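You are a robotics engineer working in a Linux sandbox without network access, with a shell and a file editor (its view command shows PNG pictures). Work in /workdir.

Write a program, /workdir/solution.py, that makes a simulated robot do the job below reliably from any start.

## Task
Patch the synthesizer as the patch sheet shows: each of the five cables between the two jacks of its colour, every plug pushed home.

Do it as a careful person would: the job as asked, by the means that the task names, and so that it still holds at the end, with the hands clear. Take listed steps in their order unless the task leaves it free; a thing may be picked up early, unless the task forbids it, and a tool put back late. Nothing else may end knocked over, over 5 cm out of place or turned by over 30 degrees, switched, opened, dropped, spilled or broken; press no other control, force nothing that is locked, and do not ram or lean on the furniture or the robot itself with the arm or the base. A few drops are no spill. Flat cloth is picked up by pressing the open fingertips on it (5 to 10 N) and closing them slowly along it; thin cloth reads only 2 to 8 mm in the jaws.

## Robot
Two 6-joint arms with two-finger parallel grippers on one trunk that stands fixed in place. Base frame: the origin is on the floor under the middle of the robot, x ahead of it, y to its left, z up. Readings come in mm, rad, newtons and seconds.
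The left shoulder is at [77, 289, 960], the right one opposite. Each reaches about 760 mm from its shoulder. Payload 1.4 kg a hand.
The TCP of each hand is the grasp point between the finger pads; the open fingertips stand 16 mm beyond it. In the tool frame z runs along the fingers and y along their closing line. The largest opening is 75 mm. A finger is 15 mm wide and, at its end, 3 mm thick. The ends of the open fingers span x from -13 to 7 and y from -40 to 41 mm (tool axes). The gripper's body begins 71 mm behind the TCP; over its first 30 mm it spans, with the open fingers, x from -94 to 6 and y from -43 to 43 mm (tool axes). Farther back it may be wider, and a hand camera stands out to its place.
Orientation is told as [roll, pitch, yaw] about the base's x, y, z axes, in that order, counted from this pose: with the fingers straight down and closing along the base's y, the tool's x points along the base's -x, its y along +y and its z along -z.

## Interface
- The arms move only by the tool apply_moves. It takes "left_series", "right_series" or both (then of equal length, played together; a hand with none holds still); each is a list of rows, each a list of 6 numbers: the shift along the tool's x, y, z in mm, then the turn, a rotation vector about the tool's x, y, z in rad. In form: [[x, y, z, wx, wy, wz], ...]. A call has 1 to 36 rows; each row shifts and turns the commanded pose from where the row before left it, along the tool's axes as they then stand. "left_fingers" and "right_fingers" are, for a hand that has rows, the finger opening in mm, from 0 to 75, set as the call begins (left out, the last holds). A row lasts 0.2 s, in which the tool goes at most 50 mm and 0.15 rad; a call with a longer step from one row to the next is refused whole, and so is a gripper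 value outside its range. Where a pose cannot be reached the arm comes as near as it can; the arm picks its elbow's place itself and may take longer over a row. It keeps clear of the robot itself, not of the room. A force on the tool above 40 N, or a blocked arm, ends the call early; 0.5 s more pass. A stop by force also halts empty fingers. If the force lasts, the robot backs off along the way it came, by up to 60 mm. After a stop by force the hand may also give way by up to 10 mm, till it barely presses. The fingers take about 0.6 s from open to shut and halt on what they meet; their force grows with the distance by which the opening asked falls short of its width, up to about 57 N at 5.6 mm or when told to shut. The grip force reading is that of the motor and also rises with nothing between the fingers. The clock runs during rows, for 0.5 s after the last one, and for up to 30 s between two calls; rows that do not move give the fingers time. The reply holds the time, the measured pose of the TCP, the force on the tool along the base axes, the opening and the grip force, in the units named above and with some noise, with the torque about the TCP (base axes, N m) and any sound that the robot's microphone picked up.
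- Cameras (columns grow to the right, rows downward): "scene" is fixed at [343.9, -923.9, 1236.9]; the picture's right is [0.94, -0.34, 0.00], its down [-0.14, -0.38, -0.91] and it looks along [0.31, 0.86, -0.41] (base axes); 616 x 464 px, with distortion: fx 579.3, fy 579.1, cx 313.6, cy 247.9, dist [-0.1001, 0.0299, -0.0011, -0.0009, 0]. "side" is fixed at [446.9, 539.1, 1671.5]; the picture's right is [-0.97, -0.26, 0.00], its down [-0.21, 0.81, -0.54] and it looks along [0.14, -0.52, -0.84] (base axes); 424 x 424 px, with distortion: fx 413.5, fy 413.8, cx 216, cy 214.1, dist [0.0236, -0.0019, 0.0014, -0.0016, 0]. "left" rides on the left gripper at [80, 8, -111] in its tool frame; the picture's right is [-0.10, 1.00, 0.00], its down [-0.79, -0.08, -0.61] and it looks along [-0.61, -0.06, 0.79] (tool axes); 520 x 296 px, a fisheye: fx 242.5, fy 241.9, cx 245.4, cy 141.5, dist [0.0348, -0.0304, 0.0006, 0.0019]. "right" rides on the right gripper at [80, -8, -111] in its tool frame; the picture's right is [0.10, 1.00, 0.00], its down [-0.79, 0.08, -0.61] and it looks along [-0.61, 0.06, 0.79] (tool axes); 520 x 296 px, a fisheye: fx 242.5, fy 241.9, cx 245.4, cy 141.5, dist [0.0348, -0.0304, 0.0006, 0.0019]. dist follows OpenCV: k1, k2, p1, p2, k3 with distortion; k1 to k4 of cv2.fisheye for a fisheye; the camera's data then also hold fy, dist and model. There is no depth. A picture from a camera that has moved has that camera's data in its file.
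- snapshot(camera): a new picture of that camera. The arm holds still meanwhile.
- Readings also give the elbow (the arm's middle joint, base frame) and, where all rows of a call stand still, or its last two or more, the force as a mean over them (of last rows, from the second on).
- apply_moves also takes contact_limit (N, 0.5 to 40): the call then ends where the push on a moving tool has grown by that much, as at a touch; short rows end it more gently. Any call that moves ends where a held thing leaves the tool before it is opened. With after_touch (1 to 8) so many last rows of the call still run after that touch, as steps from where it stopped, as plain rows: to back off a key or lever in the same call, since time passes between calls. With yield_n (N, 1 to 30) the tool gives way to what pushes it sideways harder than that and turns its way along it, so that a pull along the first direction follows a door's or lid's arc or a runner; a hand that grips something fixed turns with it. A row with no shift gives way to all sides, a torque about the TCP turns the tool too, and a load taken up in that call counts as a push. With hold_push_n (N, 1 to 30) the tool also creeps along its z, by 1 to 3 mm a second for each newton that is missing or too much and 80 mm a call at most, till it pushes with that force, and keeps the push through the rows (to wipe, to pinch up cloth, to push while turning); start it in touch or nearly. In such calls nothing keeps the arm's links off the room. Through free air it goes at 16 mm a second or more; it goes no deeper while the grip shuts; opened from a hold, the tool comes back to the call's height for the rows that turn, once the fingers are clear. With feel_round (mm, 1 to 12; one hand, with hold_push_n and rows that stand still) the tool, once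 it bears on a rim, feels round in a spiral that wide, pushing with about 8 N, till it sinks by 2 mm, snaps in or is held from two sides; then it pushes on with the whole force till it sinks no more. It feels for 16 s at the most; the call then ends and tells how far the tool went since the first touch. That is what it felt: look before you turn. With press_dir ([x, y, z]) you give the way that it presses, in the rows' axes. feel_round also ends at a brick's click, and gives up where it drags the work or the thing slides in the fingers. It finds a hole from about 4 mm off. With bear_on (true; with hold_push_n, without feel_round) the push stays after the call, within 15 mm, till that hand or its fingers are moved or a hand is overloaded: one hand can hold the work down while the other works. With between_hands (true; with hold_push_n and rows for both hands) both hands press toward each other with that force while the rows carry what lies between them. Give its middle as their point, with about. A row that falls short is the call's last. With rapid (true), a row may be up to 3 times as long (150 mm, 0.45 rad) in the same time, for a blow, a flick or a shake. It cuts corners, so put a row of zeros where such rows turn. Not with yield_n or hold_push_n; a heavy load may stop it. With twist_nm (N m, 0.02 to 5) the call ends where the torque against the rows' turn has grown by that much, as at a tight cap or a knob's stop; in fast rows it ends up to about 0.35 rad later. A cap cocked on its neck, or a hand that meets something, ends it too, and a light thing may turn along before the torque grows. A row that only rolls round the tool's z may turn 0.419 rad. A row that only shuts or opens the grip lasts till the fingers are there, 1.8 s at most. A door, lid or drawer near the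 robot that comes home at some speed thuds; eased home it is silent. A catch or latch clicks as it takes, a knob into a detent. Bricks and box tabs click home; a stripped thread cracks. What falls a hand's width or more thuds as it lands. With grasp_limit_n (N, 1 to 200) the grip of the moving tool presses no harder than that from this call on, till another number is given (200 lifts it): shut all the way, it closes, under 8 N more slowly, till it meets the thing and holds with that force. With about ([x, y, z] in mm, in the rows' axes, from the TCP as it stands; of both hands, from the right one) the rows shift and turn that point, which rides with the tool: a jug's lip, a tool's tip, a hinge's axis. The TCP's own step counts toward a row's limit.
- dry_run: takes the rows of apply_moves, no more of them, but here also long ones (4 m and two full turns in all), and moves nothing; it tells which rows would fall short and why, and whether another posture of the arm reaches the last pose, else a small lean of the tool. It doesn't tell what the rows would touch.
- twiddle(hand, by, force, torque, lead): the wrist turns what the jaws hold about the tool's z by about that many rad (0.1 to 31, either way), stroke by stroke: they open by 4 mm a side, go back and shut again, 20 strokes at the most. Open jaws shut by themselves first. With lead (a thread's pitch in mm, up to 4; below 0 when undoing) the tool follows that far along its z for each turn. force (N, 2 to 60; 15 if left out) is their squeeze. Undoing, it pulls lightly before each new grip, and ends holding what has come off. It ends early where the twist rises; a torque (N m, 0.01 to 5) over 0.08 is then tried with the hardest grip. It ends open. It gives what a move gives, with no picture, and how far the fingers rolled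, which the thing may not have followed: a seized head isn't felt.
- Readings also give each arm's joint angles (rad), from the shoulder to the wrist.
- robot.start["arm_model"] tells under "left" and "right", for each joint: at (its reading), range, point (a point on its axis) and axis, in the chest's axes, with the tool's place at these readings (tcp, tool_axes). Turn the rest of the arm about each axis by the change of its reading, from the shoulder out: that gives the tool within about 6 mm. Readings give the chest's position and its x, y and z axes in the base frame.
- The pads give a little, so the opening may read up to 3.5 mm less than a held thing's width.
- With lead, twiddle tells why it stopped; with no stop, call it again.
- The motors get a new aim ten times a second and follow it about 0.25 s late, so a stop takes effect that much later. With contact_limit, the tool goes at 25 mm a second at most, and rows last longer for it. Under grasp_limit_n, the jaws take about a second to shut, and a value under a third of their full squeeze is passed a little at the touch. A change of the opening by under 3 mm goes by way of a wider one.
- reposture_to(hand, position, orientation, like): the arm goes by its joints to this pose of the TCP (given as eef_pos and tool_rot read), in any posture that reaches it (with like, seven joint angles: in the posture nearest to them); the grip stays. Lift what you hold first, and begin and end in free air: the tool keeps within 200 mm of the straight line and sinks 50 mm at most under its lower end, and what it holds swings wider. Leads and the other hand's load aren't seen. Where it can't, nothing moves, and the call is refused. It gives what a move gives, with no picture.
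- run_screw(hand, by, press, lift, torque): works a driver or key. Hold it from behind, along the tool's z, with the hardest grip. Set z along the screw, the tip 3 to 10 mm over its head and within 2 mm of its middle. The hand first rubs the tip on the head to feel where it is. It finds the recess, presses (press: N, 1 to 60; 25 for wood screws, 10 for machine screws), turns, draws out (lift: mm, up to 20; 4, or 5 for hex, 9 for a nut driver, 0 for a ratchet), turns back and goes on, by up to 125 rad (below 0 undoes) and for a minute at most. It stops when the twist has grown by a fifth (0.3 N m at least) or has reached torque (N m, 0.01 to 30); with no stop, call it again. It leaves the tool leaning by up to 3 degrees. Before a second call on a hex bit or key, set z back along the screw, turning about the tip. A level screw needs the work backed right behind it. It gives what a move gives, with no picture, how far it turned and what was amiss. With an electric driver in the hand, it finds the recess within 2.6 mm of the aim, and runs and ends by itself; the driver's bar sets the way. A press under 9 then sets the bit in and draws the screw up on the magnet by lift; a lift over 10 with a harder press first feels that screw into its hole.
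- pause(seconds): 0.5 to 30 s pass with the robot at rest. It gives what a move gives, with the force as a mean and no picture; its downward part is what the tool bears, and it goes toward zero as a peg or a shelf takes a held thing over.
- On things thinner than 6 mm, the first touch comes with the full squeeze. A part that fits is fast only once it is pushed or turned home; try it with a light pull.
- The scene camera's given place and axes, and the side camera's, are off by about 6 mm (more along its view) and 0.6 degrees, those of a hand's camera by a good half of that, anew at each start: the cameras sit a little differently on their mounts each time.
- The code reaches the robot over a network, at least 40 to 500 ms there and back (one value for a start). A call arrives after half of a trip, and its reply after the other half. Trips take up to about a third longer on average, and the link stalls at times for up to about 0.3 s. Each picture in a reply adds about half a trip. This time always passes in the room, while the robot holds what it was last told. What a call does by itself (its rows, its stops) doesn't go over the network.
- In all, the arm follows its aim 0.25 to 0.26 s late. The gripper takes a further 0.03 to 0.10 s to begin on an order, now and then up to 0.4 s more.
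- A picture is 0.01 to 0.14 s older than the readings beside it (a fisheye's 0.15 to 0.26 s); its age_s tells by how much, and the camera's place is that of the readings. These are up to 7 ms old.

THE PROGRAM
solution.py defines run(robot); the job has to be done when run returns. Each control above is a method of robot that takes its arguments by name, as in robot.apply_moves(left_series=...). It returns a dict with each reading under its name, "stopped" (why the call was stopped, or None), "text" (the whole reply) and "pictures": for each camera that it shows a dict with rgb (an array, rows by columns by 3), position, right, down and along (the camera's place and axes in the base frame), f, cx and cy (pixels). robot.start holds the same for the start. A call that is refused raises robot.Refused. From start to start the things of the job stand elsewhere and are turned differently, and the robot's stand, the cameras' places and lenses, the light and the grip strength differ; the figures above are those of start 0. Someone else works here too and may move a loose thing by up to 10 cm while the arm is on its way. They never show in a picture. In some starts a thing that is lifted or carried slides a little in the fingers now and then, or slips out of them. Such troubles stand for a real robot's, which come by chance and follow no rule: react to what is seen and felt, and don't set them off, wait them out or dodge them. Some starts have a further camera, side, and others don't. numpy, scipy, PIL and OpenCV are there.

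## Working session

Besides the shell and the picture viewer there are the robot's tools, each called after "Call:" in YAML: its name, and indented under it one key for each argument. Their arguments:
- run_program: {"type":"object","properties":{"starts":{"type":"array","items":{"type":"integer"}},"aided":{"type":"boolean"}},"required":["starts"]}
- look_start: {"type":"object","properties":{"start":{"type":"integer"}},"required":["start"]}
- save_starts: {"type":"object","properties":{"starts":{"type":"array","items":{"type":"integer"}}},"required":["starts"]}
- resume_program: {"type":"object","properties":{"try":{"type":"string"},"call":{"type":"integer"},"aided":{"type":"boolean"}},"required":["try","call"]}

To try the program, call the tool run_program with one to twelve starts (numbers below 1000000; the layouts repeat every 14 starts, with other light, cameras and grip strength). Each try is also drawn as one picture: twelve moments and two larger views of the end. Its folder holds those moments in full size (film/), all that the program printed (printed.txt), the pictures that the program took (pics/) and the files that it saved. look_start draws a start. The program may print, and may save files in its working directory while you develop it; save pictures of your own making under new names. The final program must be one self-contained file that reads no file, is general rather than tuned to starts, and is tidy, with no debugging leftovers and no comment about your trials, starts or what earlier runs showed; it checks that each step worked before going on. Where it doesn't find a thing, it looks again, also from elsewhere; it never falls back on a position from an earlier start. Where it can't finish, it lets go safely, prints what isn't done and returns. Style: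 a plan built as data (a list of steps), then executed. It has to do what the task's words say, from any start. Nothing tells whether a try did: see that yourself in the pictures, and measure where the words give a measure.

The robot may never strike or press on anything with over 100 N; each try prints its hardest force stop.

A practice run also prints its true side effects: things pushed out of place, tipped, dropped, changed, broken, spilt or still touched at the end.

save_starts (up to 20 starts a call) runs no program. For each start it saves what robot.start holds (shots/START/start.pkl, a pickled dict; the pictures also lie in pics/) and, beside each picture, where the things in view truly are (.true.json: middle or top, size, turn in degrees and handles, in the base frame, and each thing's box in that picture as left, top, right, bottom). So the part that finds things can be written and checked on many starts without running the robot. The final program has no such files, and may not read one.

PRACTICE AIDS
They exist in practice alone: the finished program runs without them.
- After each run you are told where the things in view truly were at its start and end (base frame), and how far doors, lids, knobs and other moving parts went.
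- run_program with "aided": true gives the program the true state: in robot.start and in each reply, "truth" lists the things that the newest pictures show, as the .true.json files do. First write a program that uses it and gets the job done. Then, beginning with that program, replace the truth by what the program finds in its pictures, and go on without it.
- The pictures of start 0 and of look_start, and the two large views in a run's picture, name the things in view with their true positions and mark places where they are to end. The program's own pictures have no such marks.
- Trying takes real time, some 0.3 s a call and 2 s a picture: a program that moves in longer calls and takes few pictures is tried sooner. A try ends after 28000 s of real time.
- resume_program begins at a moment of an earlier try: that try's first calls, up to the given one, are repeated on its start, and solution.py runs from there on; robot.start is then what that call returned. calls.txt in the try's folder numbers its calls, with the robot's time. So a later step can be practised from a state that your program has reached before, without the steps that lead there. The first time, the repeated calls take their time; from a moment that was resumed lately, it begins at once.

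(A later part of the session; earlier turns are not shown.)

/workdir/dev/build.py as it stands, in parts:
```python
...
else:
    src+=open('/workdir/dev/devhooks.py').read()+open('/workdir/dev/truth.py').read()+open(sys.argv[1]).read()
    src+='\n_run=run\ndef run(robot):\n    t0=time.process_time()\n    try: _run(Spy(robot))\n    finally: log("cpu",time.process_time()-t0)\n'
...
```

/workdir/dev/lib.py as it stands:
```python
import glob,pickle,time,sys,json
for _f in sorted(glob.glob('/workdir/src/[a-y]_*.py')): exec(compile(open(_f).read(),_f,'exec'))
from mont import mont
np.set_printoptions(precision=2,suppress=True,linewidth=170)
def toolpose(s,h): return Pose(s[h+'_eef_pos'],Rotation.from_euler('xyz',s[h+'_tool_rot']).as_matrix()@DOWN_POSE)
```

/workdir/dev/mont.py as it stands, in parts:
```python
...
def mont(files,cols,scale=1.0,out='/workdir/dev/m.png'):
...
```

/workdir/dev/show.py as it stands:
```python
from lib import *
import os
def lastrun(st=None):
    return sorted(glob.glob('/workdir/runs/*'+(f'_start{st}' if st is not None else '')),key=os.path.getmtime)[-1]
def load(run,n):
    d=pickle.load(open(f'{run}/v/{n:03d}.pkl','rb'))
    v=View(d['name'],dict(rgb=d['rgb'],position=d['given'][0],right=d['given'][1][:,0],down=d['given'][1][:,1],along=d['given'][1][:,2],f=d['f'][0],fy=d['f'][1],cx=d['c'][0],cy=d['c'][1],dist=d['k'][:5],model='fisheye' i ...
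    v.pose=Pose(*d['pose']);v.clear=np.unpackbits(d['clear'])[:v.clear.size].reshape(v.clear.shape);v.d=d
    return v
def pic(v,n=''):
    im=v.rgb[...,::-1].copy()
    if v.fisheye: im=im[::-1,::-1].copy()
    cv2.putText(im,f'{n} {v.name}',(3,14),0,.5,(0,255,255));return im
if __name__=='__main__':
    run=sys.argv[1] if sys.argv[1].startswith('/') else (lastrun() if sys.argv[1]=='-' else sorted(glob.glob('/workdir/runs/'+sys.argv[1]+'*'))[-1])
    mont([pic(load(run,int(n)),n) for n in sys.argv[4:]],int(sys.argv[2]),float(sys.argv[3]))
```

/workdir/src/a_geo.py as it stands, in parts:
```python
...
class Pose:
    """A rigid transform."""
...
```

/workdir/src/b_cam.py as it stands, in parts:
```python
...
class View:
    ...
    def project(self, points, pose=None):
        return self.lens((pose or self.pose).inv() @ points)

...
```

View /workdir/runs/008_start0/film.png

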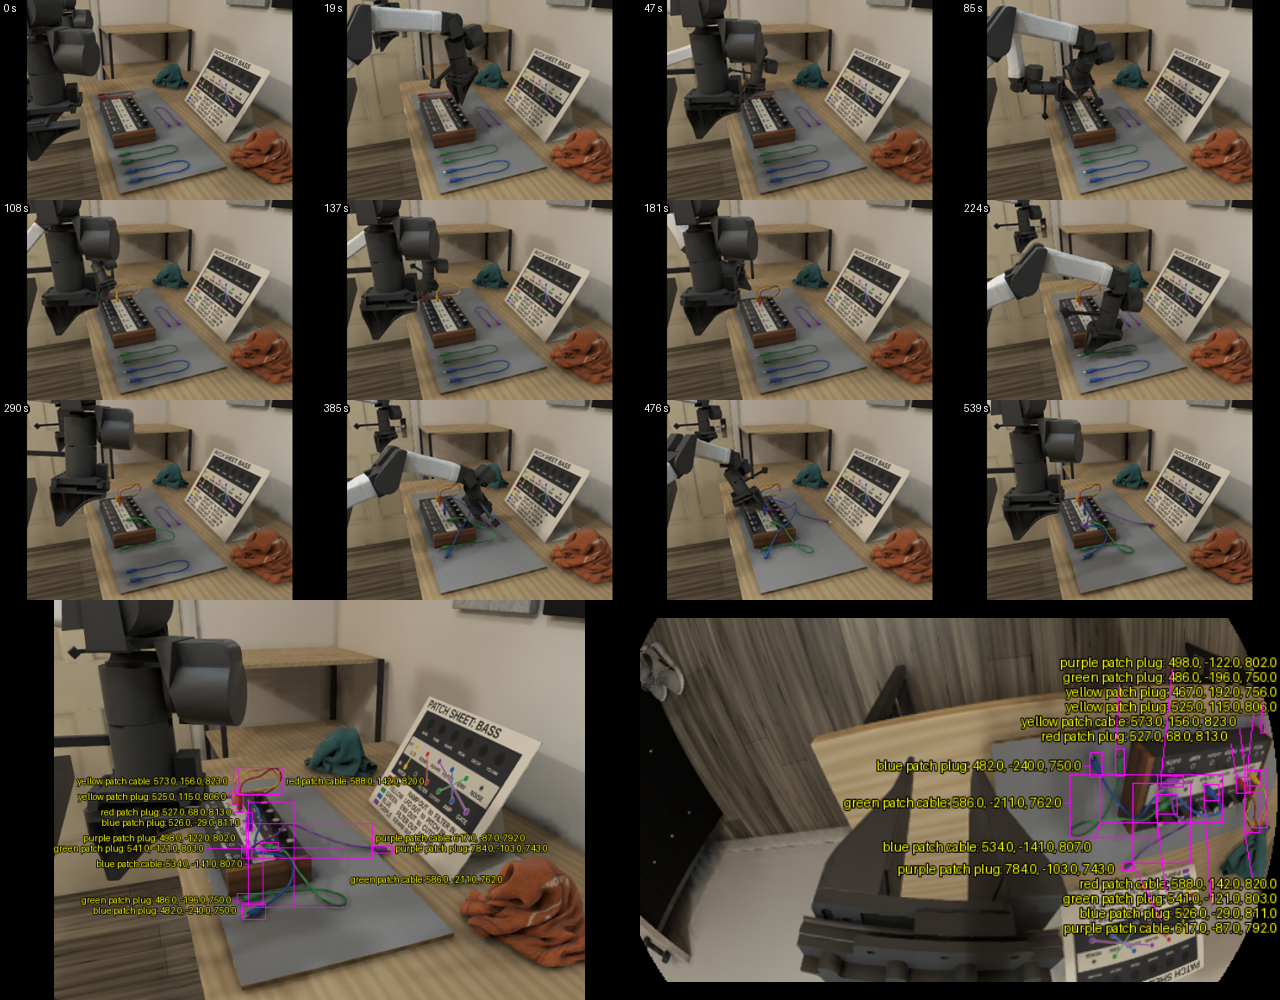

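```bash
cd /workdir; grep -E "^\[pic .* side|=====" runs/008_start0/log.txt | tr '\n' ' '; echo; grep -v -E "^\[pic|^look|^errors|^left_|^right_|^chest|^t:" runs/008_start0/log.txt | awk '!/  (left|right) t=/ || /hold_push/' | cut -c1-260 | tail -n +151; cat > /tmp/z.py <<'E'
import sys; sys.path.insert(0,'/workdir/dev')
from show import *
run=sorted(glob.glob('/workdir/runs/'+sys.argv[1]+'*'))[-1]
ims=[]
for n in map(int,sys.argv[3:]):
    v=load(run,n);P=Pose(*v.d['panel'])
    c=v.project(P@np.array([[x,y,z] for x in(-130,240) for y in(-330,330) for z in (-50,60)]))
    lo=np.maximum(c.min(0),0).astype(int);hi=np.minimum(c.max(0),v.size).astype(int)
    im=v.rgb[lo[1]:hi[1],lo[0]:hi[0],::-1];im=(255*(im/255.)**.75).astype(np.uint8)
    s=760/im.shape[0];im=cv2.resize(im,None,fx=s,fy=s,interpolation=cv2.INTER_CUBIC);cv2.putText(im,str(n),(3,20),0,.7,(0,255,255),2);ims.append(im)
mont(ims,int(sys.argv[2]),1)
E
cp /tmp/z.py dev/crop.py
```

```text
[pic 10 side] ========= yellow ('OUT', 0) [pic 11 side] ========= yellow ('IN', 0) [pic 22 side] ========= red ('OUT', 1) [pic 26 side] ========= red ('IN', 2) [pic 41 side] ========= green ('OUT', 4) [pic 47 side] ========= green ('IN', 3) [pic 62 side] ========= blue ('OUT', 3) [pic 63 side] ========= blue ('IN', 4) [pic 74 side] ========= purple ('OUT', 2) [pic 78 side] ========= purple ('IN', 5) [pic 93 side] [pic 105 side] 
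TRUE purple ['tip [ 5.5 20.5  1.4] yaw -57.0 tilt 20', 'tip [263.2 -96.6 -44.8] yaw 48.0 tilt 88']
   INHAND tip [ 8.2 -7.3 22. ] model [25.3  0.  26.6] lean 82.00752445028837 59.99999999999999
TRUE purple ['tip [40.6 -1.   8. ] yaw 59.0 tilt 90', 'tip [266.2 -91.6 -44.8] yaw 60.0 tilt 88']
   TEXT ['right hand out of reach, approached as far as the arm can: row 15 (row 15: joint 4 at its end (1 is at the shoulder); short by 3.0 mm and 0.017 rad)']
TROUBLE the right arm fell short
========= purple ('IN', 5)
TRUE purple ['tip [40.6 -1.   8. ] yaw 59.0 tilt 90', 'tip [266.2 -91.6 -44.8] yaw 60.0 tilt 88']
grasp right lean 60 roll 0 bite 6.0 direct True cost 1.7 of 65
TRUE purple ['tip [39.7 -4.7 31.4] yaw 60.0 tilt 91', 'tip [265.  -94.4 -44.8] yaw 55.0 tilt 88']
   INHAND tip [28.2  0.9 29.1] model [25.3  0.  26.6] lean 60.71969551099451 59.99999999999999
mouth yaw -0.7052363060744021
TRUE purple ['tip [ -43.7 -114.2   56.9] yaw -21.0 tilt 175', 'tip [ 232.8 -116.4  -57.6] yaw -74.0 tilt 74']
   INHAND tip [-16.7   1.8   3.6] model [25.3  0.  26.6] lean -119.48860519274416 59.99999999999999
TRUE purple ['tip [ -43.7 -114.2   56.9] yaw -21.0 tilt 175', 'tip [ 232.8 -116.4  -57.6] yaw -74.0 tilt 74']
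   INHAND tip [-16.7   1.8   3.6] model [25.3  0.  26.6] lean -119.48860519274416 59.99999999999999
   BLIND ERROR [ 2.3  5.8 50.9]
   TEXT ['the right tool went since the first touch: [-6.5, -7.8, -0.9]']
  right t=519.3 rows=10 at=[ 459.8 -132.9  830.3] err=[-2.7  0.6  4.7] F=[-0.6  1.7  8.2] w=10.6 {'hold_push_n': 15, 'press_dir': [0.8859777774914382, -0.046891315520883714, 0.4613508234739074], 'feel_round': 4} None 
: [228.8, 190.1, 1151.0]
right joints allow a turn about the tool's z of: [1.92, -2.269]
the right tool went since the first touch: [-6.5, -7.8, -0.9]
TRUE purple ['tip [ -52.7 -121.6   49.9] yaw -20.0 tilt 176', 'tip [ 278.7 -108.2  -58. ] yaw 79.0 tilt 73']
   INHAND tip [-18.1   3.7   4.2] model [25.3  0.  26.6] lean -115.52663845733278 59.99999999999999
TRUE purple ['tip [ -28.4 -140.4    8. ] yaw 5.0 tilt 90', 'tip [ 279.1 -104.9  -58. ] yaw 85.0 tilt 73']
TROUBLE the right arm fell short
cpu 52.346006864
```

```bash
cd /workdir/dev; python3 crop.py 008 3 22 41 74 78 93 105
```

```text
(no output)
```

View /workdir/dev/m.png

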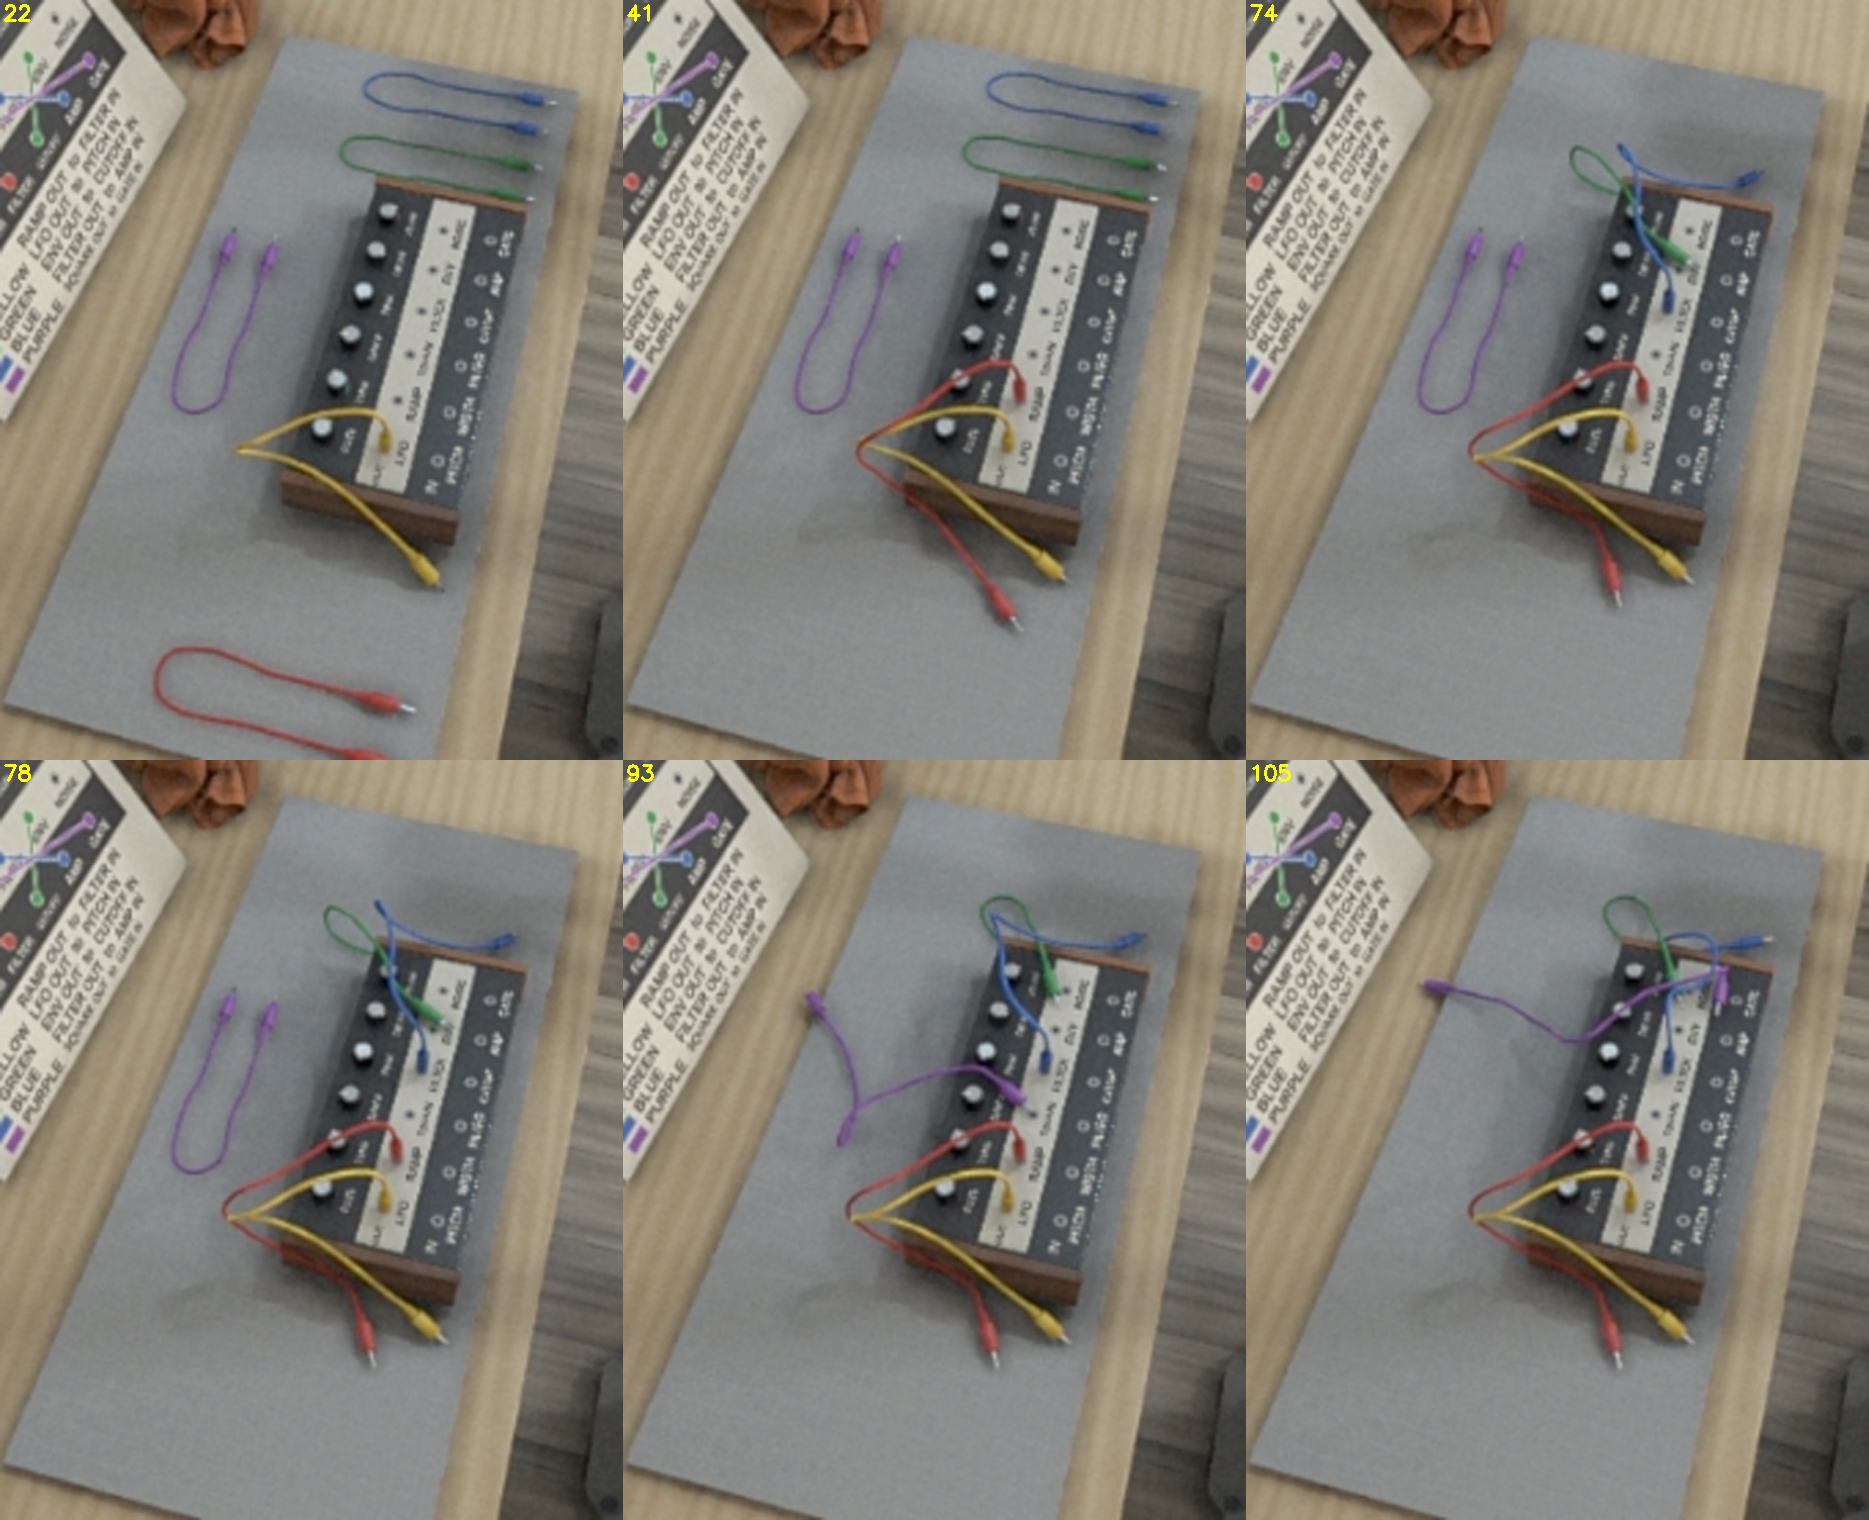

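```bash
cd /workdir/dev; grep -E "^\[pic .* (left|right)|=====" ../runs/008_start0/log.txt | tr '\n' ' ' | sed 's/\[pic//g;s/\]//g;s/=========/\n/g' | cut -c1-200; python3 show.py 008 3 1.2 13 15 16 17 18 19 24 28 36 37 38 76
```

```text
 2 right  3 right  4 right  5 right  6 left  7 left  8 left  9 left 
 yellow ('OUT', 0)  12 left  13 left  14 left  15 left  16 left  17 right  18 right  19 left  20 left  21 right 
 yellow ('IN', 0)  23 left  24 left  25 left 
 red ('OUT', 1)  27 left  28 left  29 left  30 left  31 left  32 left  33 left  34 left  35 left  36 right  37 right  38 left  39 left  40 right 
 red ('IN', 2)  42 left  43 left  44 left  45 left  46 left 
 green ('OUT', 4)  48 right  49 right  50 right  51 right  52 right  53 right  54 right  55 right  56 right  57 left  58 left  59 right  60 right  61 left 
 green ('IN', 3) 
 blue ('OUT', 3)  64 right  65 right  66 right  67 right  68 right  69 left  70 left  71 right  72 right  73 left 
 blue ('IN', 4)  75 right  76 right  77 right 
 purple ('OUT', 2)  79 right  80 right  81 right  82 right  83 right  84 right  85 right  86 right  87 right  88 left  89 left  90 right  91 right  92 left 
 purple ('IN', 5)  94 right  95 right  96 right  97 right  98 right  99 left  100 left  101 right  102 right  103 left 
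```

View /workdir/dev/m.png

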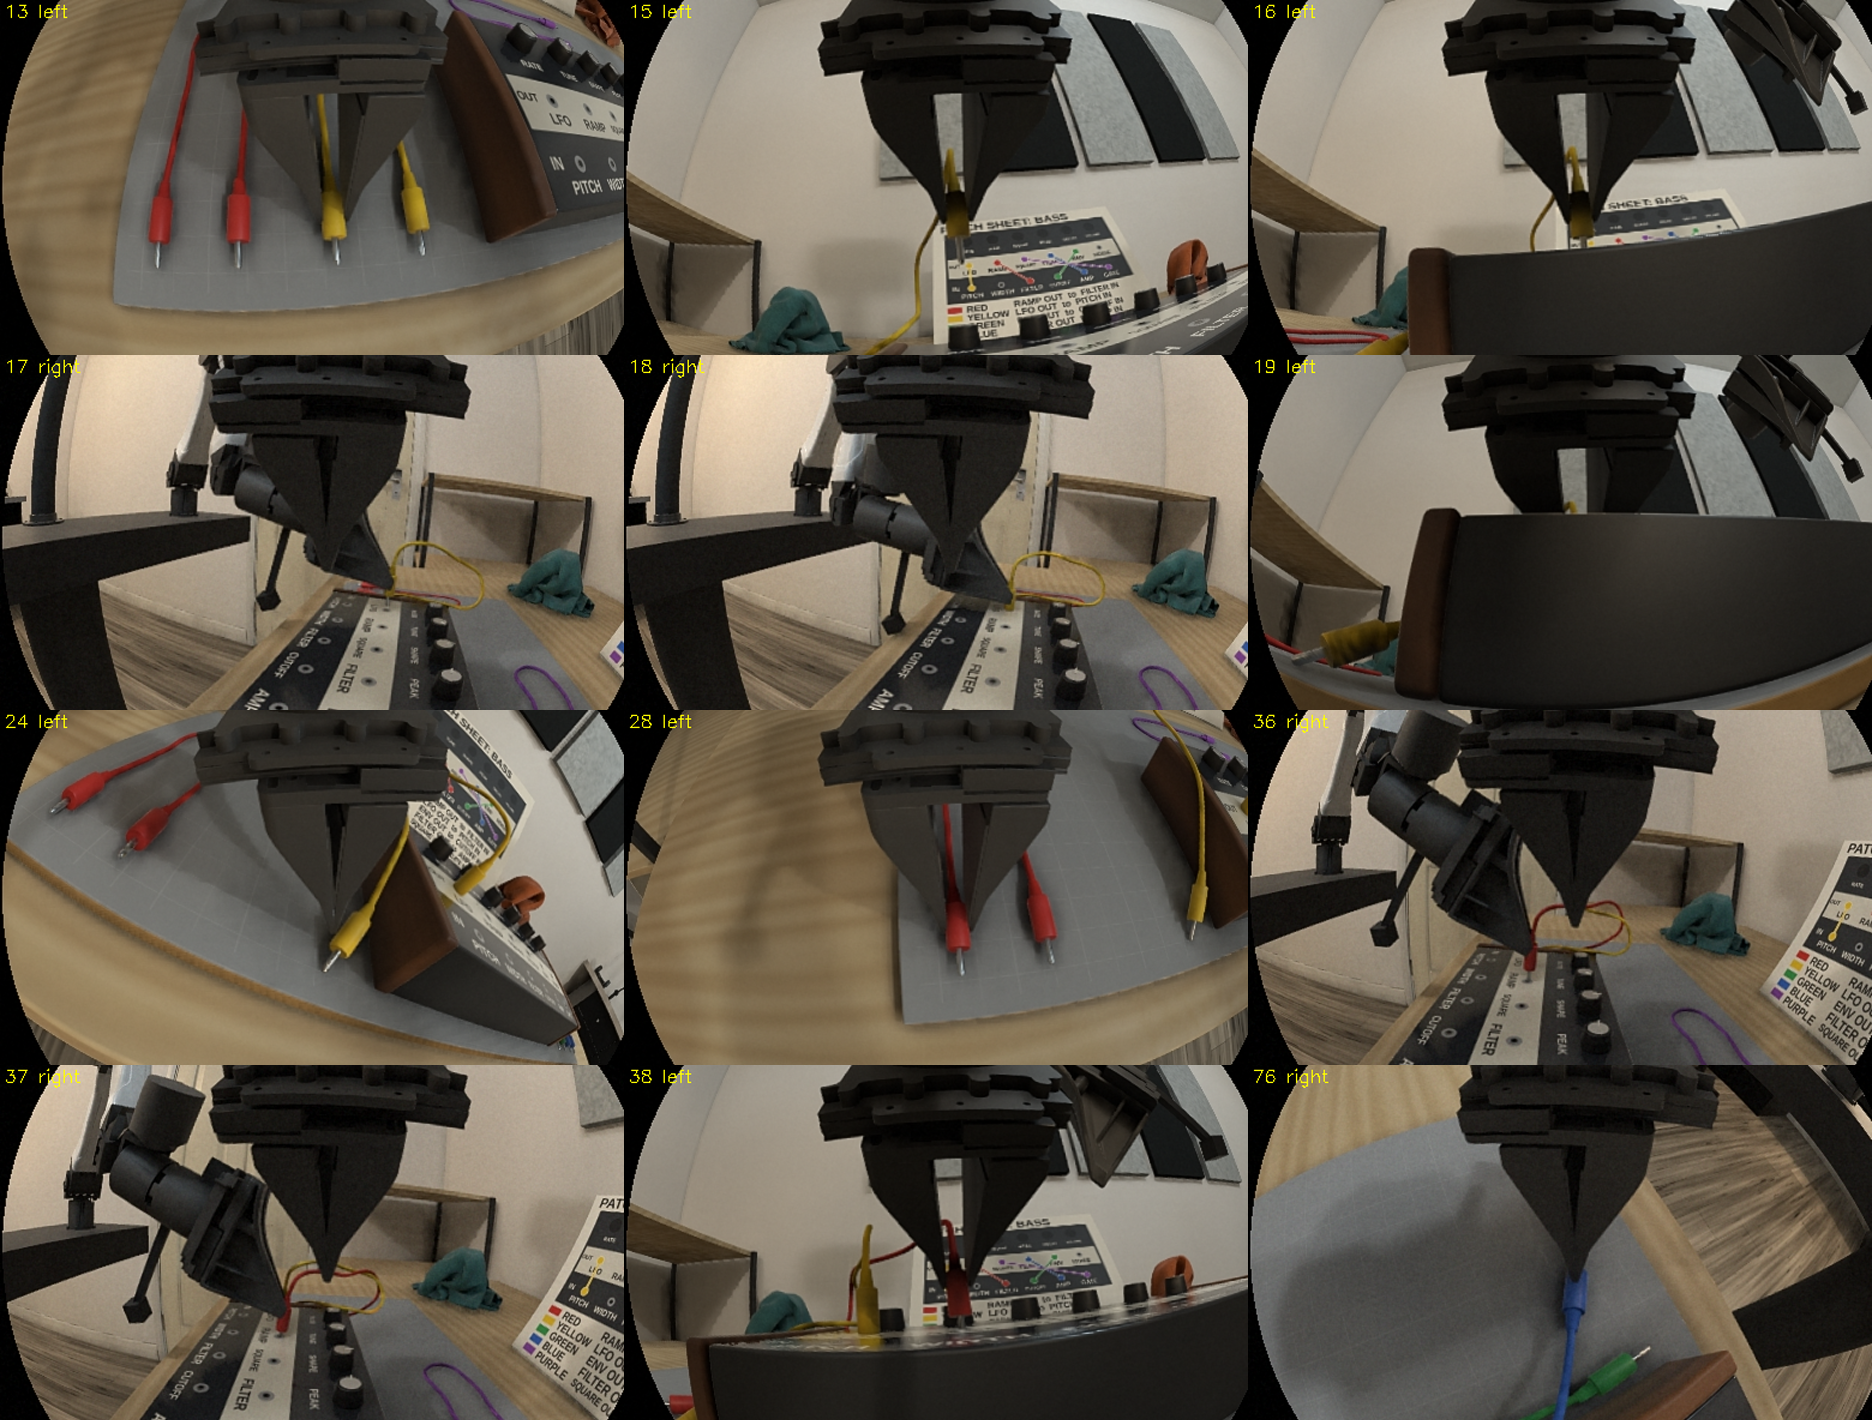

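```bash
cd /workdir/dev; cat > /tmp/z.py <<'E'
import sys; sys.path.insert(0,'/workdir/dev')
from show import *
run='/workdir/runs/008_start0'
ims=[]
for n,(x,y),s in ((13,(130,185),6),(13,(345,175),6),(19,(90,240),6),(38,(235,180),6),(17,(322,195),6),(36,(232,200),6),(57,None,6),(69,None,6)):
    v=load(run,n);im=pic(v,n)
    if x is None if False else (x,y)==(None,None): pass
    ims.append((im,x,y))
E
cat > /tmp/z.py <<'E'
import sys; sys.path.insert(0,'/workdir/dev')
from show import *
run='/workdir/runs/008_start0'
ims=[]
for n,x,y in ((13,130,185),(13,345,175),(19,90,240),(38,235,180),(17,322,195),(36,232,200),(57,260,200),(69,260,200)):
    v=load(run,n);im=pic(v,n)[y-55:y+55,x-45:x+45]
    ims.append(cv2.resize((255*(im/255.)**.7).astype(np.uint8),None,fx=5.2,fy=5.2,interpolation=cv2.INTER_CUBIC))
mont(ims,4,1)
E
python3 /tmp/z.py
```

```text
(no output)
```

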